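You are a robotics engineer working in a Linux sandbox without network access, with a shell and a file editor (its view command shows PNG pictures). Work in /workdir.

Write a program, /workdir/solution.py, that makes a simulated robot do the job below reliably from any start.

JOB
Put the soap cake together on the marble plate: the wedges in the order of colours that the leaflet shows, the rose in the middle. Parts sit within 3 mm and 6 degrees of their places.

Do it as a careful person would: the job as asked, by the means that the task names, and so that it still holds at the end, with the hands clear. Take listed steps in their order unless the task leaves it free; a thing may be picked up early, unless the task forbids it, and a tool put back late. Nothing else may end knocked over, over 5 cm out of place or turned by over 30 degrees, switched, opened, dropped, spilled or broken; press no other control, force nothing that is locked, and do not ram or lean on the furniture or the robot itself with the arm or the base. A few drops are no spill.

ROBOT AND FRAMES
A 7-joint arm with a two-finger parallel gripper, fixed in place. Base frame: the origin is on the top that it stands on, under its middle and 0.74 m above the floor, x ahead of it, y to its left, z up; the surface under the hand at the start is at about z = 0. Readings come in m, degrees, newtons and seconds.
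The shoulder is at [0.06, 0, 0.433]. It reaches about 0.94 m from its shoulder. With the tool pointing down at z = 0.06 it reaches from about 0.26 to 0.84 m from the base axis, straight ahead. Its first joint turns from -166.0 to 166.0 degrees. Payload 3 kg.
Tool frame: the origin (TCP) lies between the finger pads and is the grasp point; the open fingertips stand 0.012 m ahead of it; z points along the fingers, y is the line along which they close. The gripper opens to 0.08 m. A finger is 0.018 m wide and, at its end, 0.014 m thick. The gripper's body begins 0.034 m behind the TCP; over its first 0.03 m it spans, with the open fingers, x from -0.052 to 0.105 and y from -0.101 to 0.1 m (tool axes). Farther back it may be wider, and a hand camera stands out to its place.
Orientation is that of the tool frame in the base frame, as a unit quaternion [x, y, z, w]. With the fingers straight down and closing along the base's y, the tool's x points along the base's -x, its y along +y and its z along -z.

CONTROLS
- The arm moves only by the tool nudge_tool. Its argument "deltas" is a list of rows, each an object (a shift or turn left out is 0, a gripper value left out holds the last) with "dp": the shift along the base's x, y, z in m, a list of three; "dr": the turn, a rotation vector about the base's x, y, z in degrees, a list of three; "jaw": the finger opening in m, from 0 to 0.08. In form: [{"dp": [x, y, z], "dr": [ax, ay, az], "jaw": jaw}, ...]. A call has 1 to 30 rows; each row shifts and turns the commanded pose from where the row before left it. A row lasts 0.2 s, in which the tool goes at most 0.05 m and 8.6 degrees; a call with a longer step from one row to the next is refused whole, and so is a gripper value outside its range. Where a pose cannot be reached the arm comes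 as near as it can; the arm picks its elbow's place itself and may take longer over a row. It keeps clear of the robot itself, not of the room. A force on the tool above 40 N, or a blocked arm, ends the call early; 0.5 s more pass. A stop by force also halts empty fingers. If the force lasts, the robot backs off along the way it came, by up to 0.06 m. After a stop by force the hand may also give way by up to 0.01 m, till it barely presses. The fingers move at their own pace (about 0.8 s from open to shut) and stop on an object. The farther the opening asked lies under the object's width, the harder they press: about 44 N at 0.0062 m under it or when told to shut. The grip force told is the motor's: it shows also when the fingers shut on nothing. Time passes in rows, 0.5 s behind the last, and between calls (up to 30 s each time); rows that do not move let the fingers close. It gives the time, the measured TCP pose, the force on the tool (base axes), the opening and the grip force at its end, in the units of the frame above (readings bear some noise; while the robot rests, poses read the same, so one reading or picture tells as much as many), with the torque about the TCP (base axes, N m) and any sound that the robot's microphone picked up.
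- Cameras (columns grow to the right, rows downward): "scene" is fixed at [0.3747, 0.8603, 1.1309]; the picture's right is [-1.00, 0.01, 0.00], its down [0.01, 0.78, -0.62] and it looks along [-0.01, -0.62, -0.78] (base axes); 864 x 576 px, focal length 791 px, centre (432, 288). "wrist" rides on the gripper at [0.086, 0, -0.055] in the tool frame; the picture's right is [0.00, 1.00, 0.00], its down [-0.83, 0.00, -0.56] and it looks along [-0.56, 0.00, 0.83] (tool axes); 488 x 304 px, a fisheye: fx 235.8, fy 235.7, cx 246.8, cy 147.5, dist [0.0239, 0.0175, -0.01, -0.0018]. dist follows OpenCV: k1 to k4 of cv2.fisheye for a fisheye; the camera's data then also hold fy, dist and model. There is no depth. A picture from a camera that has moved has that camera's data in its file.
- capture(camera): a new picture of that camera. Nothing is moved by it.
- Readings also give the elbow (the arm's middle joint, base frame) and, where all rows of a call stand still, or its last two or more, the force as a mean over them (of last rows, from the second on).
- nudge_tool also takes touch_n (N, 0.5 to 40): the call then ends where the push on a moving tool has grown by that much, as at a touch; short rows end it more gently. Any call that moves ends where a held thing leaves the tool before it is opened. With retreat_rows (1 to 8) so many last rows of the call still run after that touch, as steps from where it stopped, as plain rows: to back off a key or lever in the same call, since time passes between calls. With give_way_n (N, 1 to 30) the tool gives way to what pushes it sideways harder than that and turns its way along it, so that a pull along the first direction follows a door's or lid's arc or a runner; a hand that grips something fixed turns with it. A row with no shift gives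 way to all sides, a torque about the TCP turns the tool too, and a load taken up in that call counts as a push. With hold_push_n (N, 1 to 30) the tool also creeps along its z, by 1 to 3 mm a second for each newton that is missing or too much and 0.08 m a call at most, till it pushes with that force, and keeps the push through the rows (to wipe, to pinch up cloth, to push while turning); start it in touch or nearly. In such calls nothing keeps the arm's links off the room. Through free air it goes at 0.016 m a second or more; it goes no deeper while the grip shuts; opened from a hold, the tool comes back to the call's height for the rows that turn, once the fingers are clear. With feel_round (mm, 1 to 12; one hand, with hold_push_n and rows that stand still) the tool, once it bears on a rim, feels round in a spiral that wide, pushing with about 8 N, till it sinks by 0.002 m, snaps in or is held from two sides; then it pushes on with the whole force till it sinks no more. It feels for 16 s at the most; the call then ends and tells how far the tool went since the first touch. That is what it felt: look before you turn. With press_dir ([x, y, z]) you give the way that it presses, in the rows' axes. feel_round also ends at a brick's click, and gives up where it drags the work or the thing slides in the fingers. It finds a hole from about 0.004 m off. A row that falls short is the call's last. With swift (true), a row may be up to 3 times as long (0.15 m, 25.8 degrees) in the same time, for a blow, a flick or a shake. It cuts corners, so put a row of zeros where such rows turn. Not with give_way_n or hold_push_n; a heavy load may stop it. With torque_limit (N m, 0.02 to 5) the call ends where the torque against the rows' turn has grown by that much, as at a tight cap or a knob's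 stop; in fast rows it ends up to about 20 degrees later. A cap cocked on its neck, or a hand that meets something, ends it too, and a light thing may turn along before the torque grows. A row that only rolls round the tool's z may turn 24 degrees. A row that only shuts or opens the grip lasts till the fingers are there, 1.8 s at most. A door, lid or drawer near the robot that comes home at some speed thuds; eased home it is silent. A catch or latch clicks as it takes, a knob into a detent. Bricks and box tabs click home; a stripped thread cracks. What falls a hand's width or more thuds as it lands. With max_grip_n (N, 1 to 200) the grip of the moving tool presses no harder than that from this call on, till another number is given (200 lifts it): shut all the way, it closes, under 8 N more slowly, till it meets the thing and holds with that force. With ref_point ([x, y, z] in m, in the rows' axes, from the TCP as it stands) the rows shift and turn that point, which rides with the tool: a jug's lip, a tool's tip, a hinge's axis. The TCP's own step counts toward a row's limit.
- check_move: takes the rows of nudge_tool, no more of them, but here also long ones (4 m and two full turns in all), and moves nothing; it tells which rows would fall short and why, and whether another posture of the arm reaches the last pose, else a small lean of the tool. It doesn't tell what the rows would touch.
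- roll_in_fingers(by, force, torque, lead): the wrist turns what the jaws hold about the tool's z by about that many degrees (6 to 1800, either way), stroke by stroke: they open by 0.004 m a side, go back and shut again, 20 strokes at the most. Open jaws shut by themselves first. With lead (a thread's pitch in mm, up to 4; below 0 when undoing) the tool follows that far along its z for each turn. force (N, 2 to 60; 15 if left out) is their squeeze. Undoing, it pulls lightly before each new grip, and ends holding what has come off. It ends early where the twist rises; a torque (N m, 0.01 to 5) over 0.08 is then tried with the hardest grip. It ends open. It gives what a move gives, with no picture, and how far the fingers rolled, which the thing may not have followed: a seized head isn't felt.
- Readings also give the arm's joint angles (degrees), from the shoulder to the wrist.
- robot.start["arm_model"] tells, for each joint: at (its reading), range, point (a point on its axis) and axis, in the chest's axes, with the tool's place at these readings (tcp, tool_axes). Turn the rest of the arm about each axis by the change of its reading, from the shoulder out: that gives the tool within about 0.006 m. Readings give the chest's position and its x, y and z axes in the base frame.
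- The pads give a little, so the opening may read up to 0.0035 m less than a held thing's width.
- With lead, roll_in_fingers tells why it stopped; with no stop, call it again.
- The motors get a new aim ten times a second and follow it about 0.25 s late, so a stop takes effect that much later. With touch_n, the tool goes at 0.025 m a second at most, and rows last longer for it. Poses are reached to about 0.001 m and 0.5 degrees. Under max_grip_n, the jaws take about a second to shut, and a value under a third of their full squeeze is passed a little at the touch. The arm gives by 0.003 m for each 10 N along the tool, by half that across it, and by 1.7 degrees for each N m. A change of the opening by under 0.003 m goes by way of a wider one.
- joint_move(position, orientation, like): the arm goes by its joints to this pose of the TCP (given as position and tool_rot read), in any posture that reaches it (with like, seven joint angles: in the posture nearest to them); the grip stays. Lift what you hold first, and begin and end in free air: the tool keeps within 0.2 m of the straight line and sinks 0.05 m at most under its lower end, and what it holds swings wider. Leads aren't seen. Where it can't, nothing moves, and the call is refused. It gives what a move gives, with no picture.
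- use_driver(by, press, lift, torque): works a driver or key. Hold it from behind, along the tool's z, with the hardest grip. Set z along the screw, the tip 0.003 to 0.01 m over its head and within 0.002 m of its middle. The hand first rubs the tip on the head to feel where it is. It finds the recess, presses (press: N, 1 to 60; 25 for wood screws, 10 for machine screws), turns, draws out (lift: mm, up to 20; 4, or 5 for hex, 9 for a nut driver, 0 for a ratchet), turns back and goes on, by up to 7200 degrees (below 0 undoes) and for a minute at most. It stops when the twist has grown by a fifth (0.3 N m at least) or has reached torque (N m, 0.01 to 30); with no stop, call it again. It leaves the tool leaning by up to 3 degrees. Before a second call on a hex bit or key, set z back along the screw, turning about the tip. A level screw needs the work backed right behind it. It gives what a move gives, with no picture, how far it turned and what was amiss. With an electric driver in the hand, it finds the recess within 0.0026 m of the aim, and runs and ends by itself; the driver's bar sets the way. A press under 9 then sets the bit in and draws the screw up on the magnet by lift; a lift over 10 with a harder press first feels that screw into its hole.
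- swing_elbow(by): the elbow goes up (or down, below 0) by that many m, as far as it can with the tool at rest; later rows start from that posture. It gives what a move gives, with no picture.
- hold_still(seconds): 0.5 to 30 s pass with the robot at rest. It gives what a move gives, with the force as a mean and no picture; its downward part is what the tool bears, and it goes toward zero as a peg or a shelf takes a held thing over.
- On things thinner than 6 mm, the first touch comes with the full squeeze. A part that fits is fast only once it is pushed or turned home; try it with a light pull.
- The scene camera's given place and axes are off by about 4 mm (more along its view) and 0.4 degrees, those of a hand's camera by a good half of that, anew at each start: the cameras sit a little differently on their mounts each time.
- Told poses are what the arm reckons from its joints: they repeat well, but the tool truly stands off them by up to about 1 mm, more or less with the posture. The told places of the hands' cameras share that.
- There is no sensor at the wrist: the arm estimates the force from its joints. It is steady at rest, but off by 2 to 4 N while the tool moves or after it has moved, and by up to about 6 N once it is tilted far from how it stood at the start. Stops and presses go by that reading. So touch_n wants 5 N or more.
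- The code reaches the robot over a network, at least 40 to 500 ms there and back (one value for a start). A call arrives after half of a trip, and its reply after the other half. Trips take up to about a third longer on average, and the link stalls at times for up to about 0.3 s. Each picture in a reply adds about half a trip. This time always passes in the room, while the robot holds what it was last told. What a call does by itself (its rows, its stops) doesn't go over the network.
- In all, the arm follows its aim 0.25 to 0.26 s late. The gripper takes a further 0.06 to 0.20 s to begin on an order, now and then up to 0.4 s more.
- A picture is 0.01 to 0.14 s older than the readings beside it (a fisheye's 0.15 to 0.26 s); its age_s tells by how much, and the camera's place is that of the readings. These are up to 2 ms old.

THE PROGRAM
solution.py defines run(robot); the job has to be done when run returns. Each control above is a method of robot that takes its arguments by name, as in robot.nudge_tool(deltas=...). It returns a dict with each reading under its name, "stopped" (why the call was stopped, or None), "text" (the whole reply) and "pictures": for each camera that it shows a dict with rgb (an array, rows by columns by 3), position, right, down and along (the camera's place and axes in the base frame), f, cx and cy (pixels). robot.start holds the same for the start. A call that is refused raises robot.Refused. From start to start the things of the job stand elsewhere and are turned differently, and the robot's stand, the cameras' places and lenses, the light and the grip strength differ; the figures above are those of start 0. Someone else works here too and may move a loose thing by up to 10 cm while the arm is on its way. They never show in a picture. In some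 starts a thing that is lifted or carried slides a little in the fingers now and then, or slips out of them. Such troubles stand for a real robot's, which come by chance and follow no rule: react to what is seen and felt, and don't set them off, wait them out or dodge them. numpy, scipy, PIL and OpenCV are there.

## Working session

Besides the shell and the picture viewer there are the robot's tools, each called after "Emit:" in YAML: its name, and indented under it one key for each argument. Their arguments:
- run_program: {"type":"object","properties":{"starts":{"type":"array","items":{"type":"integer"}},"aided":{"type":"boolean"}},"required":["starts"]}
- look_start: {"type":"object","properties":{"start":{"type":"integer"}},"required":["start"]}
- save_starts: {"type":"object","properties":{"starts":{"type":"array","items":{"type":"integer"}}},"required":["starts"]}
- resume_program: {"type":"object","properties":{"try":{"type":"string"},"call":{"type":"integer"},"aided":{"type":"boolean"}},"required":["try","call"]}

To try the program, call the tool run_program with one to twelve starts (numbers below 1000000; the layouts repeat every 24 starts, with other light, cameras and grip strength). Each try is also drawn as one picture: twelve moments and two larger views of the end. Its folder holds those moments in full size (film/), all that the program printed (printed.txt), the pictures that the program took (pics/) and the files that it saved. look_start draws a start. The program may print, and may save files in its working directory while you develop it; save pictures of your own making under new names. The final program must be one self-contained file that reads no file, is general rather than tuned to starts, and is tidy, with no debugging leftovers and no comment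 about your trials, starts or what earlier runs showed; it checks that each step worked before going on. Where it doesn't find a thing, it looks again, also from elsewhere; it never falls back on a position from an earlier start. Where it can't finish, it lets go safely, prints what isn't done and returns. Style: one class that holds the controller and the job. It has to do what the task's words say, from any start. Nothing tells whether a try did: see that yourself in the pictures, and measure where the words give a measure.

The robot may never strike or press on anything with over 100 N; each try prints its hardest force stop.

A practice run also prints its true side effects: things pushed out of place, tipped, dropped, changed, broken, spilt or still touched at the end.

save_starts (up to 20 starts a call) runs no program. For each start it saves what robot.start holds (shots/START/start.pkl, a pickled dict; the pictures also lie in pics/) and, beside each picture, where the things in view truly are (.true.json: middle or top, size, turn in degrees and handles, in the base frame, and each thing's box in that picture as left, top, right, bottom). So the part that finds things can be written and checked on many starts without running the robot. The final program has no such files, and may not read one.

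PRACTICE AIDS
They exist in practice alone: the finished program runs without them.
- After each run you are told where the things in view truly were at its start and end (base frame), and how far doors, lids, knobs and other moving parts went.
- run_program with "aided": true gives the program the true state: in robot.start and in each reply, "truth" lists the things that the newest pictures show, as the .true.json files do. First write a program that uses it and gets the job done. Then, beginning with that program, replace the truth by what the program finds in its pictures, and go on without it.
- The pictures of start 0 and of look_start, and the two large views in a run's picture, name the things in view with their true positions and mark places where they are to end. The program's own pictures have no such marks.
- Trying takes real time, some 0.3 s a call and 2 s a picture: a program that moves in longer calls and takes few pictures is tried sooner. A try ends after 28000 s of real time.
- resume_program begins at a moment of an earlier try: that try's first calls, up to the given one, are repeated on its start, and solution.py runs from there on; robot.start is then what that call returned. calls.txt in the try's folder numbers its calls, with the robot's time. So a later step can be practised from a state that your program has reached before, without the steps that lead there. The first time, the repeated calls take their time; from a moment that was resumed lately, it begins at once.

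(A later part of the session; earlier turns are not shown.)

```bash
cd /workdir && cat src/d_see.py
```

```text
    # ------------------------------------------------------------------ seeing

    def look(self, camera):
        """Takes a picture and prepares it: tints, and a depth map of the robot's own parts in it."""
        picture = self.robot.capture(camera=camera)["pictures"][camera]
        rgb = picture["rgb"].astype(np.float32)
        green = (rgb[..., 1] > 1.08 * rgb[..., 0] + 2) & (rgb[..., 1] > 1.08 * rgb[..., 2] + 2)
        if green.mean() > 0.05 or camera not in self.table_colour:
            self.table_colour[camera] = np.median(rgb[green] if green.any() else rgb.reshape(-1, 3), 0)
        view = Record(rgb=rgb, maps=tint_maps(rgb, self.table_colour[camera]), mount=self.mounts[camera],
                      told=self.tool if camera == "wrist" else told_pose(picture), distortion=picture.get("dist"),
                      focal=np.array([picture["f"], picture.get("fy", picture["f"])]),
                      centre=np.array([picture["cx"], picture["cy"]]), close=camera == "wrist", layers={})
        view.rays = pixel_rays(view)
        depths = np.zeros(rgb.shape[:2], np.float32)
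        depths[3:-3, 3:-3] = 9.0
        if view.distortion is not None:
            rows, columns = np.indices(depths.shape)
            depths[np.hypot(columns - view.centre[0], rows - view.centre[1]) > 1.07 * picture["f"]] = 0
        fingers = [carried(self.tool, box_points(box, 1)) for box in finger_boxes(self.gap)]
        view.depths = np.minimum(cover(view, depths, self.robot_pieces(camera)), depth_map(view, fingers))
        return view

    def robot_pieces(self, camera):
        """The robot as convex pieces that may hide something from a camera."""
        pieces = [carried(self.tool, box_points(box, 0.03)) for box in HAND_BOXES[:None if camera == "scene" else 1]]
        (x0, x1), (y0, y1), heights = MOUNT_BOX
        xs, ys = np.linspace(x0, x1, 7), np.linspace(y0, y1, 7)
        pieces += [np.stack(grid(xs[i:i + 2], ys[j:j + 2], heights), 1) for i in range(6) for j in range(6)]
        pieces += [np.vstack([at_height(circle(radius, 12, (x, y)), z) for z in (low, high)])
                   for x, y, radius, low, high in COLUMNS]
        if camera == "scene":
            centres, radii = self.arm_balls(self.joints[None])
            ball = unit(box_points(((-1, 1),) * 3, 1))
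            pieces += [centre + 1.1 * radius * ball for centre, radius in zip(centres[0], radii)]
        return pieces

    def things(self):
        return [thing for thing in [self.leaflet, self.plate] + self.parts if thing is not None]

    def depths_without(self, view, *unwanted):
        """The depth map of the robot and of the known things, but for some of them."""
        depths = view.depths
        for thing in self.things():
            if all(thing is not other for other in unwanted):
                key = thing.pose.tobytes()
                if key not in view.layers:
                    view.layers[key] = depth_map(view, [carried(thing.pose, s.corners) for s in self.shapes[thing.kind].solids])
                depths = np.minimum(depths, view.layers[key])
        return depths

    def likeness(self, view, depths, kind, poses):
        """How well the picture's colours bear out a thing at each pose (-1 to 1), and its share in sight."""
        form = self.shapes[kind]
        points = carried(poses, form.points)
        rays = camera_pose(view)[:3, 3] - points
        away = np.linalg.norm(rays, axis=-1)
        weights = np.maximum((rays * (form.areas @ np.swapaxes(poses[:, :3, :3], 1, 2))).sum(-1), 0) / away ** 3
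        pixels = project(view, points)
        own, white = look_up(view.maps[kind], pixels), look_up(view.maps["white"], pixels)
        if kind == "rose":
            white = look_up(view.maps["grey"], pixels)
        fits = np.where(form.paints == "cream", white + 0.5 * own, np.minimum(own + 0.5 * white, 1))
        seen = weights * (look_up(depths, pixels) > away)
        return (seen * (2 * fits - 1)).sum(1) / weights.sum(1).mean(), seen.sum(1) / weights.sum(1)

    def edges_seen(self, view, depths, thing, reach):
        """A thing's visible edges: points, how their pixels move with them, and the picture's offsets."""
        points, tangents, first, second, crease = self.shapes[thing.kind].edges
        turn = thing.pose[:3, :3]
        points = carried(thing.pose, points)
        rays = unit(camera_pose(view)[:3, 3] - points) @ turn
        facing = (rays * first).sum(1), (rays * second).sum(1)
        shown = (facing[0] * facing[1] < 0) | (crease & (np.minimum(*facing) > 0.25))
        shown &= in_sight(view, depths, points) & (np.abs((rays * tangents).sum(1)) < 0.97)
        points, tangents = points[shown], tangents[shown] @ turn.T
        if not len(points):
            return points, points, np.zeros(0), np.zeros(0)
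        pixels = project(view, points)
        moves = (project(view, points[:, None] + 1e-5 * np.eye(3)) - pixels[:, None]) / 1e-5
        normals = unit(np.einsum("nij,ni->nj", moves, tangents))[:, ::-1] * (1, -1)
        offsets, strength = edge_offsets(view.rgb, pixels, normals, reach)
        return points, np.einsum("nij,nj->ni", moves, normals), offsets, np.clip((strength - 3) / 6, 0, 1)

    def adjust(self, views, thing, leeway, mount_leeway=None, reaches=(4, 3, 2, 1.5, 1.5)):
        """Fits a thing's pose, and with mount_leeway the camera's too, to the edges in the views.

        The leeway of a held part is in the tool's axes. Returns the share of the edges in sight
        that the pictures bear out.
        """
        depths = [self.depths_without(view, thing) for view in views]
        if thing.kind not in ("plate", "leaflet"):
            crown = [carried(thing.pose, self.shapes[thing.kind].solids[1].corners)]
            depths = [np.minimum(depth, depth_map(view, crown)) for view, depth in zip(views, depths)]
        axes = self.tool[:3, :3] if thing is self.held else np.eye(3)
        axes = block_diag(axes, axes, np.eye(6))
        stiffness = axes @ np.diag(np.concatenate([leeway, mount_leeway or FIXED]) ** -2.0) @ axes.T
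        total, support = np.zeros(12), 0.0
        for reach in reaches:
            rows = []
            for view, depth in zip(views, depths):
                points, slopes, offsets, trust = self.edges_seen(view, depth, thing, reach)
                camera = camera_pose(view)
                rows.append(np.column_stack([slopes, np.cross(points - thing.pose[:3, 3], slopes),
                                             -slopes @ camera[:3, :3],
                                             -np.cross(points - camera[:3, 3], slopes) @ camera[:3, :3], offsets, trust]))
            rows = np.vstack(rows)
            if len(rows) < 15:
                return 0.0
            slopes, offsets, trust = rows[:, :12], rows[:, 12], rows[:, 13]
            step, misses = np.zeros(12), offsets
            for scale in (reach, reach / 2, reach / 3, reach / 4):
                weighted = slopes.T * trust / (1 + (misses / scale) ** 2) ** 2 / 0.25
                step = np.linalg.solve(weighted @ slopes + stiffness, weighted @ offsets - stiffness @ total)
                misses = offsets - slopes @ step
            total += step
            moved = pose(turn=np.degrees(step[3:6])) @ thing.pose
            moved[:3, 3] = thing.pose[:3, 3] + step[:3]
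            thing.pose = moved
            if mount_leeway:
                views[0].mount.pose = views[0].mount.pose @ pose(step[6:9], np.degrees(step[9:]))
            support = float(np.mean(trust * (np.abs(misses) < 0.8)))
        return support

    def best_fit(self, view, depths, thing, poses, leeway, tries=1):
        """Gives the thing the best of the poses, fitted finely, and returns how good that is (1 at best)."""
        scores, _ = self.likeness(view, depths, thing.kind, poses)
        found = []
        for _ in range(tries):
            best = np.argmax(scores)
            thing.pose = poses[best]
            support = self.adjust([view], thing, leeway)
            (colours,), (share,) = self.likeness(view, depths, thing.kind, thing.pose[None])
            found.append(((colours / max(share, 0.45) + support) / 2, thing.pose))
            scores = np.where(angle_between(poses[best], poses) < 40, -9, scores)
        quality, thing.pose = max(found, key=lambda entry: entry[0])
        return quality

    def fit_at(self, view, thing, spot):
        """Fits a thing that lies near a spot, on the table or on the plate, upright or else toppled."""
        form = self.shapes[thing.kind]
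        depths = self.depths_without(view, thing)
        shifts = np.arange(-3, 4) * 0.004
        eye = camera_pose(view)[:3, 3]
        raised = thing.kind != "plate" and self.over_plate(spot, 0.03)
        found = []
        for rest in form.rests:
            upright = tilt(rest) < 1
            turns = np.arange(0, 360, 15) if thing.kind in COLOURS or not upright else [heading(thing.pose)]
            for z in (0.0, 0.02, 0.04, 0.06) if raised else (0.0,):
                x, y = spot + (eye[:2] - spot) * z / (eye[2] - 0.03)
                poses = standing(*grid(x + shifts, y + shifts, turns), self.level + z) @ rest
                leeway = LOOSE if z else self.settled(thing.kind, poses[0])[1]
                found.append((self.best_fit(view, depths, thing, poses, leeway, min(2, len(turns))), thing.pose))
            quality, thing.pose = max(found, key=lambda entry: entry[0])
            if quality > 0.72 or not self.dropped:
                break
        return quality

    def over_plate(self, spot, margin=0.0):
        return self.plate is not None and np.linalg.norm(spot[:2] - self.plate.pose[:2, 3]) < 0.096 + margin

    def settled(self, kind, at):
        """The pose at rest on the table that a pose is close to, if any, and the leeway for a fit from there."""
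        rests = self.shapes[kind].rests
        rest = rests[np.argmax(rests[:, 2, :3] @ at[2, :3])]
        up = at[:3, :3] @ rest[2, :3]
        if up[2] < 0.97 or abs(at[2, 3] - rest[2, 3] - self.level) > 0.01:
            return at, LOOSE
        lying = pose(turn=Rotation.align_vectors([(0, 0, 1)], [up])[0].as_rotvec(degrees=True)) @ at
        lying[:3, 3] = (*at[:2, 3], rest[2, 3] + self.level)
        return lying, RESTING if kind in COLOURS or tilt(rest) > 1 else ROUND

    def likely_spots(self, view, kind, count):
        """Spots where the picture has an unexplained patch of a thing's colour and size, best first."""
        centre, span = (self.tool[:2, 3], WRIST_RANGE) if view.close else (self.shoulder[:2], 1.0)
        cell = 0.004
        axis = np.arange(-span, span, cell)
        spots = np.stack(np.meshgrid(centre[0] + axis, centre[1] + axis, indexing="ij"), -1)
        height = {"plate": 0.01, "rose": 0.06}.get(kind, 0.028)
        points = np.dstack([spots, np.full(spots.shape[:2], height)])
        seen = in_sight(view, self.depths_without(view, *(self.parts if kind == "plate" else ())), points)
        patch = (look_up(view.maps[kind], project(view, points)) * seen).astype(np.float32)
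        radius = self.shapes[kind].radius / cell
        score = cv2.GaussianBlur(patch, (0, 0), 0.55 * radius) - 0.7 * cv2.GaussianBlur(patch, (0, 0), 1.1 * radius)
        score[~self.in_range(view, points) | (np.linalg.norm(spots - self.shoulder[:2], axis=-1) > 1.0)] = 0
        score[self.on_table(spots) < (0.08 if kind == "plate" else 0.01)] = 0
        found = []
        while len(found) < count and score.max() > 0.1:
            found.append(spots[np.unravel_index(np.argmax(score), score.shape)])
            score[np.linalg.norm(spots - found[-1], axis=-1) < 1.3 * radius * cell] = 0
        return found

    @staticmethod
    def in_range(view, points):
        return np.linalg.norm(points - camera_pose(view)[:3, 3], axis=-1) < (WRIST_RANGE if view.close else 9)

    def find_table(self, view):
        """Adds what the picture shows of the table top, which is known as the convex hull of its green."""
        axis = np.arange(-1.2, 1.2, 0.01)
        spots = np.stack(np.meshgrid(axis, axis), -1)
        points = np.dstack([spots, 0 * spots[..., 0]])
        green = (look_up(view.maps["table"], project(view, points)) > 0.7) & self.in_range(view, points)
        green &= in_sight(view, view.depths, points)
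        green = cv2.morphologyEx(green.astype(np.uint8), cv2.MORPH_OPEN, np.ones((3, 3), np.uint8))
        count, labels, stats, _ = cv2.connectedComponentsWithStats(cv2.dilate(green, np.ones((25, 25), np.uint8)))
        seen = [] if self.table is None else [self.table]
        if count > 1:
            seen.append(spots[labels * green == 1 + np.argmax(stats[1:, cv2.CC_STAT_AREA])])
        if not seen:
            raise Trouble("the table is not in view")
        self.table = cv2.convexHull(np.vstack(seen).astype(np.float32))[:, 0].astype(float)

    def on_table(self, spots):
        """How far inside the table top the spots lie."""
        inward = unit(np.roll(self.table, -1, 0) - self.table)[:, ::-1] * (-1, 1)
        return (spots @ inward.T - (self.table * inward).sum(1)).min(-1)

    def leaflet_likeness(self, view, poses):
        """How well the picture bears out the leaflet at each pose: its paper, its print, the table before it."""
        paper = [(u, v) for u in (-0.2, -0.1, 0.0, 0.1, 0.2) for v in (0.012, 0.145)]
        paper += [(u, 0.284) for u in (0.0, 0.1, 0.19)] + [(u, 0.013) for u in (-0.15, -0.05, 0.05)]
        printed = np.vstack([circle(0.024, 8, PLAN_VIEW), circle(0.018, 5, FINISHED_VIEW)])
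        before = [(u, -0.018, 0) for u in np.linspace(-0.2, 0.2, 9)]
        ink = sum(view.maps[tint] for tint in COLOURS + ("rose",))
        score = 1.0
        for points, image in ((on_leaflet(paper), view.maps["grey"]), (on_leaflet(printed), ink - view.maps["black"]),
                              (np.array(before), view.maps["table"])):
            points = carried(poses, points)
            seen = in_sight(view, view.depths, points)
            values = look_up(cv2.GaussianBlur(image, (0, 0), 2), project(view, points))
            score = score * (values * seen).sum(1) / np.maximum(seen.sum(1), 0.7 * seen.shape[1])
        return score

    def find_leaflet(self, view):
        """Finds the leaflet, unless it still stands where it stood."""
        known = self.leaflet
        if known is not None:
            stood = known.pose
            if self.adjust([view], known, (0.001,) * 6, reaches=(3, 2)) > 0.4:
                return
            known.pose = stood
        axis = np.arange(-1.1, 1.1, 0.02)
        spots = np.stack(grid(axis, axis), 1)
        spots = spots[self.on_table(spots) > 0]
        index, yaws = grid(np.arange(len(spots)), np.arange(0, 360, 7.5))
        poses = standing(*spots[index].T, yaws)
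        poses = poses[((camera_pose(view)[:3, 3] - poses[:, :3, 3]) * poses[:, :3, 1]).sum(1) < 0.3]
        scores = self.leaflet_likeness(view, poses)
        nudges = standing(*grid(np.arange(-4, 5) * 0.005, np.arange(-3, 4) * 0.004, np.arange(-3, 4) * 1.5))
        leaflet = self.leaflet = Record(kind="leaflet", pose=None)
        found = []
        for _ in range(12):
            rough = poses[np.argmax(scores)]
            scores[distance(poses, rough) < 0.04] = 0
            leaflet.pose = (rough @ nudges)[np.argmax(self.leaflet_likeness(view, rough @ nudges))]
            support = self.adjust([view], leaflet, LEANING, reaches=(10, 8, 6, 4, 2, 2))
            found.append((support * self.leaflet_likeness(view, leaflet.pose[None])[0], leaflet.pose))
        quality, leaflet.pose = max(found, key=lambda entry: entry[0])
        if quality < 0.28:
            self.leaflet = known

    def read_leaflet(self, view):
        """Reads the ring of colours (anticlockwise from above) and the order of the steps, if they are clear."""
        def shares(spots, tints):
            points = carried(self.leaflet.pose, on_leaflet(spots))
            seen = in_sight(view, self.depths_without(view, self.leaflet), points)
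            return np.stack([(look_up(view.maps[t], project(view, points)) * seen).mean(-1) for t in tints], -1)

        shifts = np.stack(grid(np.arange(-8, 9) * 0.001, np.arange(-8, 9) * 0.001), 1)
        patch = np.vstack([circle(0.003, 6), circle(0.006, 10)])
        red = shares(PLAN_VIEW + shifts[:, None] + patch, ("rose",))[:, 0] ** 4
        centre = PLAN_VIEW + red @ shifts / (red.sum() + 1e-9)
        radii, angles = grid((0.017, 0.02, 0.023, 0.034), (-10, -4, 4, 10))
        angles = np.radians(angles + np.arange(0, 360, 45)[:, None])
        sectors = shares(centre + radii[:, None] * np.stack([np.cos(angles), np.sin(angles)], -1), COLOURS)
        icons = shares(np.array(STEP_ICONS)[:, None] + np.vstack([patch, circle(0.008, 10)]), COLOURS)
        ring, steps = ([COLOURS[i] for i in found.argmax(1)] for found in (sectors, icons))
        if self.ring is None and sorted(ring) == sorted(2 * COLOURS) and sectors.max(1).min() > 0.25:
            self.ring = ring
        if self.steps is None and sorted(steps) == sorted(COLOURS) and icons.max(1).min() > 0.15:
            self.steps = steps

    def rib_turn(self, views):
        """By how much the plate's bright ribs are turned from where they should be; None if they do not show."""
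        turns = np.arange(-22.5, 22.5, 0.25)
        radii, angles = grid(np.arange(0.032, 0.075, 0.002), np.arange(22.5, 360, 45))
        angles = np.radians(angles + turns[:, None])
        out, side = (np.stack([np.cos(angles + a), np.sin(angles + a), 0 * angles], -1) for a in (0, np.pi / 2))
        lines = [carried(self.plate.pose, radii[:, None] * out + shift * side + (0, 0, RIB_TOP - 0.0005))
                 for shift in (0, 0.003, -0.003)]
        ridge, share = 0, 0
        for view in views:
            depths = self.depths_without(view, self.plate)
            seen = in_sight(view, depths, lines[1]) & in_sight(view, depths, lines[2])
            crest, left, right = (blend(np.log(view.rgb.mean(2) + 6), project(view, line)) for line in lines)
            ridge = ridge + (np.clip(crest - (left + right) / 2, -0.3, 0.3) * seen).mean(1) / len(views)
            share = share + seen.mean(1) / len(views)
        ridge = sum(np.roll(ridge, step) for step in (-2, -1, 0, 1, 2)) / 5
        best = np.argmax(ridge)
        return turns[best] if share[best] > 0.2 and ridge[best] - np.median(ridge) > 0.03 * share[best] else None

    # ------------------------------------------------------------------ keeping track of things

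    def follow(self, view, thing):
        """Fits a known thing anew where it was. Returns False if the picture shows that it is gone."""
        was = thing.pose
        depths = self.depths_without(view, thing)
        (colours,), (share,) = self.likeness(view, depths, thing.kind, was[None])
        thing.in_view = False
        if share < 0.3 or not self.in_range(view, was[:3, 3]):
            return True
        if thing is not self.plate and thing.seat is not None:
            return colours / share > -0.1
        start, leeway = self.settled(thing.kind, was)
        shifts = np.arange(-3, 4) * (0.002 if thing.measured else 0.004)
        x, y, turns = grid(shifts, shifts, (0,) if leeway is ROUND else (0, -6, 6, -12, 12))
        poses = standing(x + was[0, 3], y + was[1, 3], turns) @ shifted(start, was[:3, 3] * (-1, -1, 0))
        quality = self.best_fit(view, depths, thing, poses, leeway)
        if quality < 0.7:
            near = thing.pose
            if thing is self.plate:
                anew = self.best_fit(view, depths, thing, start[None], leeway)
            else:
                anew = self.fit_at(view, thing, self.middle(thing.kind, was)[:2])
            quality, thing.pose = max((quality, near), (anew, thing.pose), key=lambda entry: entry[0])
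        thing.in_view = bool(quality > (0.55 if view.close else 0.45))
        sharp = self.is_sharp(view, thing)
        if thing.in_view and (sharp or not thing.measured or distance(was, thing.pose) > 0.012):
            thing.measured = sharp
        else:
            thing.pose = was
        return thing.in_view or share < 0.6 and colours / share > -0.5

    def is_sharp(self, view, thing):
        """Whether a picture is taken from near enough to measure a thing in it."""
        return bool(view.close and distance(camera_pose(view), thing.pose) < 0.26)

    def middle(self, kind, at):
        return carried(at, self.shapes[kind].middle[None])[..., 0, :]

    def follow_plate(self, view):
        """Brings the plate up to date, and with it the parts that sit in it."""
        plate = self.plate
        was = np.eye(4) if plate is None else plate.pose
        if plate is None or not self.follow(view, plate):
            self.plate, found = None, []
            parts, self.parts = self.parts, [part for part in self.parts if part.seat is None]
            for spot in self.likely_spots(view, "plate", 3):
                guess = Record(kind="plate", pose=was, measured=False, in_view=True)
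                found.append((self.fit_at(view, guess, spot), guess))
            quality, guess = max(found, key=lambda entry: entry[0], default=(0, None))
            self.plate, self.parts = guess if quality > 0.6 else plate, parts
        if self.plate is not None:
            turn = self.rib_turn([view]) if self.plate.in_view and self.is_sharp(view, self.plate) else None
            if distance(was, self.plate.pose) > 0.004 or abs(turn or 0) > 5:
                self.plate_measured = False
            self.carry_seated()

    def carry_seated(self):
        for part in self.parts:
            if part.seat is not None:
                part.pose = self.plate.pose @ self.seats[part.seat]

    def find_parts(self, view, kinds):
        """Adds parts that the picture shows and that are not known to be there, the clearest first."""
        guesses = []
        for kind in kinds:
            for spot in self.likely_spots(view, kind, 4):
                guess = Record(kind=kind, pose=np.eye(4), seat=None, measured=False, in_view=True)
                guesses.append((self.fit_at(view, guess, spot), guess))
        for quality, guess in sorted(guesses, key=lambda entry: -entry[0]):
            middle = self.middle(guess.kind, guess.pose)
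            taken = [self.middle(part.kind, part.pose) for part in self.parts] + ([] if view.close else self.phantoms)
            if quality < (0.65 if view.close else 0.52) or any(np.linalg.norm(middle - t) < 0.035 for t in taken):
                continue
            same = [part for part in self.parts if part.kind == guess.kind]
            if len(same) >= COUNTS[guess.kind]:
                stale = [part for part in same if not part.in_view and part.seat is None and part is not self.held]
                if not stale or quality < 0.72:
                    continue
                self.forget(min(stale, key=lambda part: distance(part.pose, guess.pose)))
            self.parts.append(guess)

    def forget(self, gone):
        self.parts = [part for part in self.parts if part is not gone]

    def missing(self):
        return [kind for kind, count in COUNTS.items() if sum(part.kind == kind for part in self.parts) < count]

    def update(self, view):
        """Brings all that is known of the table and the things on it up to date with a picture."""
        self.find_table(view)
        if not view.close:
            self.find_leaflet(view)
        if self.leaflet is not None and (self.ring is None or self.steps is None):
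            self.read_leaflet(view)
        self.follow_plate(view)
        eye = camera_pose(view)
        for part in sorted(self.parts, key=lambda part: distance(part.pose, eye)):
            if part is not self.held and not self.follow(view, part):
                self.forget(part)
                if view.close and not part.measured:
                    self.phantoms.append(self.middle(part.kind, part.pose))
        self.find_parts(view, list(COUNTS) if view.close else self.missing())
        for part in self.parts:
            if part.in_view and part.seat is None and part is not self.held and self.is_sharp(view, part):
                self.check_seat(view, part, 0.05)

    def check_seat(self, view, part, trust):
        """Decides whether a part sits in the seat next to it: no other pose may fit better by more than trust."""
        if self.plate is None:
            return
        places = self.plate.pose @ self.seats
        seat = int(np.argmin(distance(places[:8], part.pose))) if part.kind in COLOURS else 8
        place, was = places[seat], part.pose
        if distance(place, was) > 0.015:
            return
        depths = self.depths_without(view, part)
        seated = self.best_fit(view, depths, part, place[None], SEATED)
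        raised = shifted(place, (0, 0, 0.004)) @ pose(turn=[(9, 0, 0), (-9, 0, 0), (0, 9, 0), (0, -9, 0)])
        others = [(self.best_fit(view, depths, part, start[None], LOOSE), part.pose)
                  for start in [was, shifted(place, (0, 0, 0.008)), *raised]]
        others = [(quality, at) for quality, at in others
                  if distance(at, place) > 0.003 or (angle_between(at, place) if seat < 8 else tilt(at)) > 6]
        quality, part.pose = max(others, key=lambda entry: entry[0], default=(-1, was))
        part.seat, part.verdict = None, (seated, quality)
        if seated > max(quality - trust, 0.45 - trust):
            part.seat, part.pose = seat, place

    def fit_held(self, view):
        """Finds how the held part sits in the fingers; it may have slid or swung between them."""
        part = self.held
        depths = self.depths_without(view, part)
        was = part.pose
        found = [(self.best_fit(view, depths, part, was[None], FIXED) + 0.03, was),
                 (self.best_fit(view, depths, part, was[None], SLIDING), part.pose)]
        if found[1][0] < 0.75:
            steps = np.arange(-5, 6) * 0.004
            x, z, swing = grid(steps, steps, np.arange(-40, 41, 8))
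            slides = self.tool @ pose(np.stack([x, 0 * x, z], 1), np.outer(swing, (0, 1, 0))) @ part.in_hand
            found += [(self.best_fit(view, depths, part, slides, leeway) - price, part.pose)
                      for leeway, price in ((SLIDING, 0.03), (LOOSE, 0.12))]
        quality, part.pose = max(found, key=lambda entry: entry[0])
        part.in_view, part.verdict = quality > 0.45, [q for q, _ in found]
        if not part.in_view:
            part.pose = was
        part.in_hand = np.linalg.inv(self.tool) @ part.pose

    def survey(self):
        """Looks over the table with the scene camera."""
        view = self.look("scene")
        self.update(view)
        if self.plate is not None and self.plate.in_view:
            self.overview = view

    def inspect(self):
        """Looks closely, with the wrist camera, and returns the view."""
        view = self.look("wrist")
        if self.held is not None:
            self.fit_held(view)
        self.update(view)
        self.inspected = True
        return view
```

```bash
cd /workdir && cat src/f_move.py src/g_job.py src/z_dev.py
```

```text
    # ------------------------------------------------------------------ moving

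    def call(self, control, **arguments):
        """Calls a control that moves the robot, and notices if the held part is lost on the way."""
        self.inspected = False
        try:
            reply = self.note(control(**arguments))
        except self.robot.Refused as refusal:
            raise Trouble(f"the robot refused a move: {refusal}") from None
        if self.held is not None and self.gap < 0.012:
            self.forget(self.held)
            self.held, self.dropped = None, True
            raise Trouble("the part slipped out of the fingers")
        return reply

    def rows_to(self, target, step):
        shift, turn = target[:3, 3] - self.tool[:3, 3], turn_between(self.tool, target)
        count = int(max(np.linalg.norm(shift) / step, np.linalg.norm(turn) / 6)) + 1
        return [{"dp": (shift / count).tolist(), "dr": (turn / count).tolist()}] * count

    def move(self, target, touch=None, step=0.02):
        """Moves the tool straight to a pose and lets it settle. Returns False if something stopped it."""
        rows = self.rows_to(target, step) + [{"dp": [0, 0, 0]}] * 3
        guard = {"touch_n": touch} if touch else {}
        return not any(self.call(self.robot.nudge_tool, deltas=rows[i:i + 30], **guard)["stopped"]
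                       for i in range(0, len(rows), 30))

    def set_jaws(self, gap):
        self.call(self.robot.nudge_tool, deltas=[{"jaw": float(np.clip(gap, 0, 0.08))}], max_grip_n=GRIP_FORCE)

    def travel(self, goal):
        """Takes the arm to a posture, above the clutter."""
        stops = self.route(goal)
        if stops is None:
            raise Trouble("there is no free way for the arm")
        for first, last in zip(stops, stops[1:]):
            count = int(np.ceil((np.abs(last - first) / (45, 35, 45, 45, 60, 60, 120)).max() - 0.01))
            for joints in np.linspace(first, last, count + 1)[1:]:
                tool = self.forward(joints[None])[0][0]
                reply = self.call(self.robot.joint_move, position=tool[:3, 3].tolist(), like=joints.tolist(),
                                  orientation=Rotation.from_matrix(tool[:3, :3]).as_quat().tolist())
                if reply["stopped"] or np.abs(self.joints - joints).max() > 20:
                    raise Trouble("the arm did not go the planned way")
        self.move(self.tool)

    def view_from(self, spot, height, turns=(0, 45, -45, 90, -90, 135, -135, 180)):
        """Takes the hand over a spot, pointing down, at the first of the turns that it can have there."""
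        at = pose((*spot[:2], height))
        hovers = at @ standing(0, 0, self.azimuth(at) + np.array(turns, float)) @ pose(turn=(180, 0, 0))
        obstacles = self.obstacles()
        free = self.hand_room(hovers, self.gap, obstacles) > 0.015
        for joints, clear in zip(self.postures(hovers, hovers, obstacles), free):
            if joints is not None and clear and self.route(joints) is not None:
                self.travel(joints)
                return True
        return False

    def rise(self):
        """Draws the hand back above the clutter, if it is lower."""
        way = approach(self.tool)
        share = (HOVER_HEIGHT + 0.035 - self.tool[2, 3]) / HOVER_HEIGHT
        if share > 0.1:
            self.move(shifted(self.tool, -share * way))

    # ------------------------------------------------------------------ the job

    def get_bearings(self):
        """Finds the leaflet and the plate, moving the arm out of the scene camera's way if need be."""
        out = self.tool[:2, 3] - self.shoulder[:2]
        self.move(shifted(self.tool, (0, 0, max(0.42 - self.tool[2, 3], 0))), step=0.04)
        for turn in (None, 0, 45, -45, 80, -80):
            if turn is not None:
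                spot = self.shoulder[:2] + 0.33 * standing(0, 0, turn)[:2, :2] @ unit(out)
                if self.on_table(spot) < 0.05 or not self.view_from(spot, 0.45):
                    continue
            self.survey()
            if self.plate is not None and self.ring and self.steps and not self.missing():
                break
        if self.plate is None or self.leaflet is None:
            raise Trouble("the plate and the leaflet were not both found")

    def measure_plate(self):
        """Measures the plate from several sides; the first time, this also corrects the cameras' told places."""
        if not self.calibrated:
            self.plate.pose = standing(*self.plate.pose[:2, 3], heading(self.leaflet.pose))
        views = []
        for turns in ((-90, -70, -110), (0, 20, -20), (100, 80, 120), (170, 150, -150)):
            if self.view_from(self.plate.pose[:2, 3], 0.14, turns):
                was = self.plate.pose
                view = self.inspect()
                views = (views if distance(was, self.plate.pose) < 0.008 else []) + [view] * self.plate.in_view
        if len(views) < 2:
            raise Trouble("the plate could not be measured")
        if not self.calibrated:
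            self.calibrate(views)
        self.adjust(views, self.plate, ROUND)
        turn = self.rib_turn(views)
        if turn is None and not any(part.seat is not None for part in self.parts):
            raise Trouble("the plate's ribs could not be made out")
        self.plate.pose = self.plate.pose @ standing(0, 0, turn or 0)
        self.carry_seated()
        self.plate_measured = True

    def calibrate(self, views):
        """Finds the wrist camera's true place and the table's level from the plate, then the scene camera's."""
        self.adjust(views, self.plate, (0.02, 0.02, 0.002, 0.001, 0.001, 1e-6), (0.002,) * 3 + (0.004,) * 3, (4, 3, 2, 1.5, 1.5, 1.5))
        self.level = self.plate.pose[2, 3]
        scene, wide = self.overview, (10, 8, 6, 4, 2, 2)
        if self.adjust([scene], self.plate, FIXED, (0.004, 0.004, 0.006, 0.007, 0.007, 0.007), wide) < 0.4:
            scene.mount.pose = np.eye(4)
        self.adjust([scene], self.leaflet, LEANING, reaches=wide)
        self.calibrated = True

    def wanted(self):
        """The kind of part that belongs in each seat; the ring is turned to agree with what sits there."""
        seated = [part for part in self.parts if part.seat is not None]
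        rings = [self.ring[turn:] + self.ring[:turn] + ["rose"] for turn in range(8)]
        return max(rings, key=lambda ring: sum(ring[part.seat] == part.kind for part in seated))

    def loose_parts(self):
        wanted = self.wanted()
        return [part for part in self.parts if part.seat is None or wanted[part.seat] != part.kind]

    def open_seats(self):
        """The seats that are still to be filled, by kind, in the leaflet's order."""
        wanted = self.wanted()
        filled = [part.seat for part in self.parts if part.seat is not None and wanted[part.seat] == part.kind]
        seats = [(kind, [seat for seat in range(9) if wanted[seat] == kind and seat not in filled])
                 for kind in self.steps + ["rose"]]
        return [entry for entry in seats if entry[1]]

    def search(self, kind):
        """Looks for a part that is not where it was: with the scene camera, then all over the table."""
        def found():
            return any(part.kind == kind for part in self.loose_parts())

        self.survey()
        spots = np.stack(grid(np.arange(-0.8, 0.81, 0.2), np.arange(-0.8, 0.81, 0.2)), 1)
        reach = np.linalg.norm(spots - self.shoulder[:2], axis=1)
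        spots = list(spots[(reach > 0.22) & (reach < 0.8) & (self.on_table(spots) > 0.03)])
        spots.insert(0, self.tool[:2, 3])
        while spots and not found():
            spot = spots.pop(int(np.argmin([np.linalg.norm(s - self.tool[:2, 3]) for s in spots])))
            if self.view_from(spot, 0.2) or self.view_from(spot, 0.3):
                self.inspect()
                if not found():
                    self.survey()
            self.dropped = True
        if not found():
            self.phantoms = []
            raise Trouble(f"no loose {kind} part was found")

    def arrived(self, plan):
        """Whether the hand hovers where the plan begins and has had a look; if not, it goes there and looks."""
        if self.inspected and self.hovering(plan.hover):
            return True
        try:
            self.travel(plan.joints)
        except Trouble:
            self.failures.append(plan.tool)
            raise
        self.inspect()
        return False

    def fetch(self, kind, seats):
        """Takes the next part, or first one that is in the way of it."""
        loose = self.loose_parts()
        due = [part for part in loose if part.kind == kind]
        strays = [part for part in loose if self.over_plate(part.pose[:3, 3])]
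        if not due:
            self.search(kind)
            return
        plan = self.grasp_plan(strays) if strays else self.grasp_plan(due, seats) or self.grasp_plan(due)
        if plan is None:
            blocked = strays or due
            near = [part for part in self.parts if all(part is not other for other in blocked)
                    and min(distance(part.pose, other.pose) for other in blocked) < 0.15]
            plan = self.grasp_plan([part for part in near if part.seat is None]) or self.grasp_plan(near)
        if plan is None:
            self.look_again(due[0])
            raise Trouble(f"the {kind} part cannot be reached")
        if self.arrived(plan):
            if not plan.part.in_view:
                self.forget(plan.part)
                raise Trouble(f"the {plan.part.kind} part is not clearly where it was")
            self.pick(plan)

    def look_again(self, part):
        """Has a look at a part from wherever the hand can get near it."""
        out = part.pose[:2, 3] - self.shoulder[:2]
        spot = self.shoulder[:2] + unit(out) * np.clip(np.linalg.norm(out), 0.3, 0.72)
        if self.view_from(spot, 0.18) or self.view_from(spot, 0.3):
            self.inspect()

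    def pick(self, plan):
        """Comes down on a part, grips it and lifts it."""
        part = plan.part
        if abs(self.gap - plan.gap) > 0.001:
            self.set_jaws(plan.gap)
        self.move(plan.hover)
        if not self.move(plan.tool, TOUCH_FORCE) and distance(self.tool, plan.tool) > 0.004:
            self.failures.append(plan.tool)
            raise Trouble(f"the hand was stopped on its way down to the {part.kind} part")
        self.set_jaws(0)
        self.move(self.tool)
        if self.gap < 0.012:
            self.failures.append(plan.tool)
            self.set_jaws(plan.gap)
            raise Trouble(f"the fingers shut without the {part.kind} part")
        view = self.look("wrist")
        part.seat = None
        self.follow(view, part)
        part.in_hand, part.for_seat = np.linalg.inv(self.tool) @ part.pose, plan.for_seat
        self.held = part
        self.move(shifted(self.tool, -approach(self.tool)))

    def deliver(self, kind, seats):
        """Takes the held part to its seat, or sets it aside to be taken in a better way."""
        part = self.held
        gap = self.gap + 2 * FINGER_ROOM
        strays = [other for other in self.loose_parts() if other is not part and self.over_plate(other.pose[:3, 3])]
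        plan = None
        if part.kind == kind and part.for_seat and not strays:
            plan = next(filter(self.has_route, self.seat_plans(part, part.in_hand, gap - 0.004, seats)), None)
        plan = plan or next(filter(self.has_route, itertools.islice(self.aside_plans(part, part.in_hand, gap), 20)), None)
        if plan is None:
            raise Trouble(f"there is no place for the {part.kind} part")
        if not self.arrived(plan):
            return
        if plan.seat is None:
            self.move(plan.hover)
            self.move(shifted(plan.tool, (0, 0, -0.001)), TOUCH_FORCE)
            if self.tool[2, 3] > plan.tool[2, 3] + 0.01:
                self.failures.append(plan.tool)
                raise Trouble("the way down to the table was not free")
        elif not self.plate.in_view:
            self.survey()
            self.inspected = False
            raise Trouble("the plate is not clearly where it was")
        else:
            self.insert(plan)
        self.release(plan.gap, plan.seat)

    def insert(self, plan):
        """Lowers the held part into its seat, lining it up once more just before it enters."""
        entry = shifted(plan.tool, (0, 0, 0.012 if self.held.kind in COLOURS else 0.04))
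        self.move(shifted(plan.tool, (0, 0, 0.07)))
        if not self.move(entry, TOUCH_FORCE):
            raise Trouble("the way down to the plate was not free")
        for _ in range(2):
            if np.linalg.norm(self.tool[:2, 3] - entry[:2, 3]) > 0.0004 or angle_between(self.tool, entry) > 0.6:
                self.move(entry)
        self.move(shifted(plan.tool, (0, 0, -0.0005)), TOUCH_FORCE - 3, step=0.004)
        if self.tool[2, 3] > plan.tool[2, 3] + 0.0045:
            self.failures.append(plan.tool)
            raise Trouble(f"the {self.held.kind} part did not go into its seat")

    def release(self, gap, seat=None):
        """Lets go of the held part, draws back and looks how it stands."""
        part, self.held = self.held, None
        part.seat = seat
        self.set_jaws(gap)
        self.move(shifted(self.tool, -approach(self.tool)))
        view = self.inspect()
        if seat is not None and any(other is part for other in self.parts):
            self.check_seat(view, part, 0.2)
        self.survey()

    def step(self):
        """Does the next thing that the state of the job calls for. Returns False once all is done."""
        if self.plate is None or self.leaflet is None or not self.ring or not self.steps:
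            self.get_bearings()
        elif not self.plate_measured:
            self.measure_plate()
        elif not self.open_seats():
            return False
        elif self.held is not None:
            self.deliver(*self.open_seats()[0])
        else:
            self.fetch(*self.open_seats()[0])
        return True

    def run(self):
        troubles = 0
        for _ in range(110):
            try:
                if not self.step():
                    break
            except Trouble as trouble:
                print(f"Trying again: {trouble}.")
                troubles += 1
                if troubles > 8:
                    break
                self.rise()
                self.inspect()
                self.survey()
        self.rise()


def run(robot):
    SoapCake(robot).run()


# ---- development wrapper (not part of the final program)
import pickle, time, traceback
class Rec:
    def __init__(s, robot):
        s.r = robot; s.start = robot.start; s.Refused = robot.Refused; s.log = [('start', {}, robot.start)]; s.truth = None; s.n = 0
    def __getattr__(s, name):
        def f(**k):
            s.n += 1
            try:
                rep = getattr(s.r, name)(**k)
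            except s.r.Refused as e:
                s.log.append((name, k, str(e))); raise
            s.log.append((name, k, rep))
            if name == 'capture': s.truth = rep.get('truth')
            elif rep.get('stopped') and 'as was asked' not in rep['stopped']: print(f"   [{s.n}] stopped: {rep['stopped'][:110]} F={rep.get('wrist_force')}")
            return rep
        return f
def fmt(p): return f"({p[0,3]:.4f},{p[1,3]:.4f},{p[2,3]:.4f} h{heading(p):.1f} t{tilt(p):.1f})"
class Dev(SoapCake):
    def err(s, t):
        T = s.robot.truth
        if not T: return ''
        T = T['things'] if isinstance(T, dict) else T
        T = [x for x in T if (t.kind + ' soap' if t.kind in COLOURS else t.kind) in x['name']]
        if not T: return ''
        c = carried(t.pose, np.array([[0, 0, {'plate': .012, 'rose': .036}.get(t.kind, .029)]]))[0]
        x = min(T, key=lambda x: np.linalg.norm(c - x['centre'])); per = 45 if t.kind == 'plate' else 360
        return f" err{np.round((c - x['centre']) * 1e3, 1).tolist()} {(heading(t.pose) - x['yaw'] + per / 2) % per - per / 2:.1f}d T{x['tilt']}"
    def update(s, view):
        t0 = time.process_time(); before = list(s.parts); super().update(view)
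        msg = f"   [{s.robot.n}] {'wrist' if view.close else 'scene'} {time.process_time() - t0:.1f}s"
        msg += ''.join(f" -{p.kind}{fmt(p.pose)}" for p in before if all(p is not q for q in s.parts))
        msg += ''.join(f" +{p.kind}{fmt(p.pose) if s.calibrated else ''}" for p in s.parts if all(p is not q for q in before))
        if s.plate is not None and s.plate.in_view and view.close: msg += f" plate{s.err(s.plate)}"
        if s.held is not None: msg += f" held{np.round(s.held.in_hand[:3, 3] * 1e3, 1).tolist()} t{180 - tilt(s.held.in_hand):.1f} q{np.round(s.held.verdict, 2)}{s.err(s.held)}"
        if ' +' in msg or ' -' in msg or s.held is not None or not s.calibrated: print(msg)
    def check_seat(s, view, part, trust):
        part.verdict = None; super().check_seat(view, part, trust)
        if part.verdict is not None: print(f"   seat {part.kind} {part.seat} {np.round(part.verdict, 2)}{s.err(part)}")
    def measure_plate(s):
        super().measure_plate(); print(f"PLATE [{s.robot.n}] {fmt(s.plate.pose)}{s.err(s.plate)}")
    def insert(s, plan):
        try: super().insert(plan)
        finally: print(f"   in {plan.seat} off {np.round((s.tool[:3, 3] - plan.tool[:3, 3]) * 1e3, 1)}")
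    def pick(s, plan):
        print(f"PICK [{s.robot.n}] {plan.part.kind} {fmt(plan.part.pose)}{s.err(plan.part)} tilt {180 - tilt(plan.tool):.0f} seat={plan.for_seat} q={np.round(s.joints).astype(int).tolist()}")
        super().pick(plan)
        print(f"   gap {s.gap} in hand{np.round(s.held.in_hand[:3, 3] * 1e3, 1).tolist()} v{int(s.held.in_view)}")
    def release(s, gap, seat=None):
        print(f"REL [{s.robot.n}] {s.held.kind} {fmt(s.held.pose)} F={s.robot.log[-1][2]['wrist_force']} clock {s.robot.log[-1][2]['clock']}")
        super().release(gap, seat)
def run(robot):
    rec = Rec(robot)
    try:
        job = Dev(rec); job.run()
        print('END', job.open_seats() if job.ring and job.steps else None, 'cpu', round(time.process_time()), 'mount', np.round(job.mounts['wrist'].pose[:3, 3] * 1e3, 1))
    except Exception:
        print(traceback.format_exc())
    finally:
        pickle.dump(rec.log, open('log.pkl', 'wb'))
```

Emit:
run_program:
  starts: [2,0]
  aided: true

```text
start 2: the program ran to its end; ended at 423 s after 216 calls; force stops 0; side effects: none; picture: runs/012_start2/film.png
truly, at the start (base frame, m): marble plate middle [0.547, 0.239, 0.012], turned 14.0 degrees; pink soap wedge middle [0.795, 0.205, 0.029], turned 174.0 degrees; purple soap wedge middle [0.246, 0.399, 0.029], turned -31.0 degrees; yellow soap wedge middle [0.718, 0.159, 0.029], turned 71.0 degrees; black soap wedge middle [0.363, 0.31, 0.029], turned 12.0 degrees; pink soap wedge middle [0.24, 0.125, 0.029], turned 65.0 degrees; purple soap wedge middle [0.657, 0.056, 0.029], turned -118.0 degrees; yellow soap wedge middle [0.444, 0.066, 0.029], turned -45.0 degrees; black soap wedge middle [0.905, 0.155, 0.029], turned 3.0 degrees; soap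 rose middle [0.292, -0.042, 0.036], turned -120.0 degrees; soap cake leaflet middle [0.533, 0.484, 0.133], turned 0.0 degrees
truly, at the end (base frame, m): marble plate middle [0.547, 0.239, 0.012], turned 14.0 degrees; pink soap wedge middle [0.534, 0.289, 0.045], turned 104.0 degrees; purple soap wedge middle [0.502, 0.265, 0.045], turned 148.0 degrees; yellow soap wedge middle [0.496, 0.225, 0.045], turned -165.0 degrees; black soap wedge middle [0.573, 0.283, 0.045], turned 59.0 degrees; pink soap wedge middle [0.56, 0.188, 0.045], turned -77.0 degrees; purple soap wedge middle [0.592, 0.212, 0.045], turned -31.0 degrees; yellow soap wedge middle [0.598, 0.252, 0.045], turned 14.0 degrees; black soap wedge middle [0.974, 0.207, 0.029], turned 25.0 degrees; soap rose middle [0.292, -0.042, 0.036], turned -120.0 degrees; soap cake leaflet middle [0.533, 0.484, 0.133], turned 0.0 degrees
d T0
   seat yellow 0 [0.82 0.66] err[-1.1, -1.0, -1.0] -0.1d T0
PICK [139] yellow (0.7172,0.1583,-0.0006 h70.0 t0.1) err[-0.8, -0.7, -0.6] -1.0d T0 tilt 0 seat=True q=[9, 48, 5, 95, -6, 38, 36]
   gap 0.0481 in hand[-0.6, -0.2, 32.0] v1
   [149] wrist 1.6s plate err[-1.1, -1.0, -1.1] -0.1d T0 held[-0.6, -0.2, 32.0] t0.2 q[0.91 0.87] err[-1.0, -0.2, -0.8] -0.3d T0
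   in 4 off [ 0.1 -0.3  0.8]
REL [153] yellow (0.4955,0.2251,0.0157 h-165.9 t0.3) F=[0.0, 0.6, -0.7] clock 307.0
   [156] wrist 1.0s plate err[-0.9, -0.9, -0.8] -0.1d T0
   seat yellow 4 [0.91 0.62] err[-0.4, 0.7, -0.8] -1.1d T0
PICK [160] black (0.3627,0.3094,-0.0011 h12.0 t0.1) err[-0.4, -0.7, -1.1] 0.0d T0 tilt 0 seat=True q=[42, 22, 3, 148, -6, 10, -52]
   gap 0.0479 in hand[-0.6, -0.4, 31.7] v1
   [170] wrist 1.5s plate err[-1.1, -0.3, -0.2] -0.1d T0 held[-0.5, -0.4, 31.1] t1.0 q[0.91 0.92] err[-0.1, -0.4, -0.5] -0.0d T0
   in 1 off [-0.1  0.   0.1]
REL [173] black (0.5728,0.2832,0.0159 h58.5 t0.1) F=[1.8, 1.7, 1.4] clock 346.2
   seat black 1 [0.79 0.57] err[-0.2, 0.3, -0.2] -0.1d T0
PICK [180] black (0.9051,0.1556,-0.0007 h2.9 t0.0) err[0.1, 0.6, -0.7] -0.1d T0 tilt 40 seat=False q=[14, 64, -7, 76, -16, 1, -154]
Trying again: the fingers shut without the black part.
   [188] wrist 0.4s -black(0.9051,0.1556,-0.0007 h2.9 t0.0) +black(0.9734,0.2072,-0.0010 h25.5 t0.0)
   [192] wrist 1.7s plate err[-1.1, -0.3, -0.2] -0.1d T0
Trying again: the black part cannot be reached.
   [193] wrist 1.7s plate err[-1.1, -0.3, -0.2] -0.1d T0
   [196] wrist 1.7s plate err[-1.1, -0.3, -0.2] -0.1d T0
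Trying again: the black part cannot be reached.
   [197] wrist 1.7s plate err[-1.1, -0.3, -0.2] -0.1d T0
   [200] wrist 1.7s plate err[-1.1, -0.3, -0.2] -0.1d T0
Trying again: the black part cannot be reached.
   [201] wrist 1.7s plate err[-1.1, -0.3, -0.2] -0.1d T0
   [204] wrist 1.7s plate err[-1.1, -0.3, -0.2] -0.1d T0
Trying again: the black part cannot be reached.
   [205] wrist 1.7s plate err[-1.1, -0.3, -0.2] -0.1d T0
   [208] wrist 1.7s plate err[-1.1, -0.3, -0.2] -0.1d T0
Trying again: the black part cannot be reached.
   [209] wrist 1.7s plate err[-1.1, -0.3, -0.2] -0.1d T0
   [212] wrist 1.8s plate err[-1.1, -0.3, -0.2] -0.1d T0
Trying again: the black part cannot be reached.
   [213] wrist 1.7s plate err[-1.1, -0.3, -0.2] -0.1d T0
   [216] wrist 1.7s plate err[-1.1, -0.3, -0.2] -0.1d T0
Trying again: the black part cannot be reached.
END [('black', [5]), ('rose', [8])] cpu 68 mount [ 84.3  -1.  -55.1]

start 0: the program ran to its end; ended at 160 s after 94 calls; force stops 0; side effects: none; picture: runs/012_start0/film.png
truly, at the start (base frame, m): marble plate middle [0.397, 0.016, 0.012], turned -135.0 degrees; pink soap wedge middle [0.181, 0.058, 0.029], turned 64.0 degrees; purple soap wedge middle [0.57, 0.097, 0.029], turned -139.0 degrees; yellow soap wedge middle [0.292, 0.192, 0.029], turned 123.0 degrees; black soap wedge middle [0.676, 0.275, 0.029], turned -78.0 degrees; pink soap wedge middle [0.478, 0.152, 0.029], turned 134.0 degrees; purple soap wedge middle [0.168, -0.177, 0.029], turned 58.0 degrees; yellow soap wedge middle [0.768, 0.063, 0.029], turned -96.0 degrees; black soap wedge middle [0.271, -0.226, 0.029], turned 153.0 degrees; soap rose middle [0.43, 0.297, 0.036], turned 18.0 degrees; soap cake leaflet middle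 [0.555, -0.139, 0.133], turned -133.0 degrees
truly, at the end (base frame, m): marble plate middle [0.397, 0.016, 0.012], turned -135.0 degrees; pink soap wedge middle [0.039, -0.499, 0.029], turned 150.0 degrees; purple soap wedge middle [0.57, 0.097, 0.029], turned -139.0 degrees; yellow soap wedge middle [0.292, 0.192, 0.029], turned 123.0 degrees; black soap wedge middle [0.676, 0.275, 0.029], turned -78.0 degrees; pink soap wedge middle [0.359, 0.053, 0.045], turned 135.0 degrees; purple soap wedge middle [0.168, -0.177, 0.029], turned 58.0 degrees; yellow soap wedge middle [0.768, 0.063, 0.029], turned -96.0 degrees; black soap wedge middle [0.271, -0.226, 0.029], turned 153.0 degrees; soap rose middle [0.43, 0.297, 0.036], turned 18.0 degrees
, 1.9] 2.9d T0
   [8] wrist 1.2s plate err[-2.0, -0.9, 1.8] 2.9d T0
   [13] wrist 0.8s plate err[2.1, -1.4, 1.8] 2.9d T0
   [16] wrist 1.1s plate err[2.8, 1.9, 1.9] 2.9d T0
PLATE [16] (0.3972,0.0166,0.0017 h-134.8 t0.1) err[0.2, 0.6, 1.7] 0.2d T0
PICK [19] pink (0.4782,0.1522,0.0018 h133.9 t0.0) err[0.2, 0.2, 1.8] -0.1d T0 tilt 0 seat=True q=[24, 22, -3, 146, 5, 11, -27]
   gap 0.0479 in hand[0.3, 0.1, 32.2] v1
   [29] wrist 0.7s plate err[0.3, 1.0, 1.8] 0.2d T0 held[-0.2, 0.1, 32.1] t0.8 q[0.9 0.9] err[0.4, 0.5, 1.7] 0.0d T0
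   in 6 off [-0.1 -0.4  0.3]
REL [32] pink (0.3603,0.0534,0.0181 h134.9 t0.1) F=[-0.6, -1.3, 1.8] clock 63.4
   seat pink 6 [0.8  0.57] err[1.3, 0.5, 1.5] 0.2d T0
PICK [39] pink (0.1827,0.0578,0.0014 h63.6 t0.0) err[1.7, -0.2, 1.4] -0.4d T0 tilt 50 seat=False q=[-2, 16, 4, 162, 19, 51, 2]
   gap 0.0491 in hand[-26.8, -0.2, 22.3] v1
   [52] wrist 0.4s held[-27.2, -0.1, 23.8] t49.2 q[0.92 0.93] err[0.6, 0.4, 0.7] -0.2d T0
REL [54] pink (0.0402,-0.5005,0.0005 h149.9 t0.1) F=[0.7, -0.1, 5.7] clock 104.0
PICK [64] pink (0.0395,-0.5014,0.0018 h150.5 t0.1) err[0.5, -0.4, 1.8] -0.5d T0 tilt 0 seat=False q=[-92, 27, -1, 135, 0, 18, -153]
   gap 0.0479 in hand[-0.7, 0.1, 31.5] v1
   [72] wrist 0.2s held[-0.7, 0.1, 31.5] t0.2 q[0.94 0.91] err[0.1, -0.3, 1.8] -0.7d T0
REL [74] pink (0.0399,-0.4993,0.0016 h149.9 t0.0) F=[0.1, -1.1, 1.5] clock 140.2
Trying again: the pink part is not clearly where it was.
   [79] wrist 0.6s +pink(0.0398,-0.4995,0.0018 h150.0 t0.0)
Trying again: the pink part is not clearly where it was.
   [81] wrist 0.6s +pink(0.0398,-0.4995,0.0019 h150.0 t0.0)
Trying again: the pink part is not clearly where it was.
   [83] wrist 0.6s +pink(0.0398,-0.4995,0.0019 h150.0 t0.0)
Trying again: the pink part is not clearly where it was.
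   [85] wrist 0.6s +pink(0.0398,-0.4995,0.0018 h150.0 t0.0)
Trying again: the pink part is not clearly where it was.
   [87] wrist 0.6s +pink(0.0398,-0.4995,0.0018 h150.1 t0.0)
Trying again: the pink part is not clearly where it was.
   [89] wrist 0.7s +pink(0.0398,-0.4995,0.0019 h150.1 t0.0)
Trying again: the pink part is not clearly where it was.
   [91] wrist 0.6s +pink(0.0398,-0.4995,0.0018 h150.1 t0.0)
Trying again: the pink part is not clearly where it was.
   [93] wrist 0.6s +pink(0.0398,-0.4995,0.0019 h150.1 t0.0)
Trying again: the pink part is not clearly where it was.
END [('pink', [2]), ('purple', [3, 7]), ('yellow', [0, 4]), ('black', [1, 5]), ('rose', [8])] cpu 34 mount [ 86.5  -1.4 -54.7]
```

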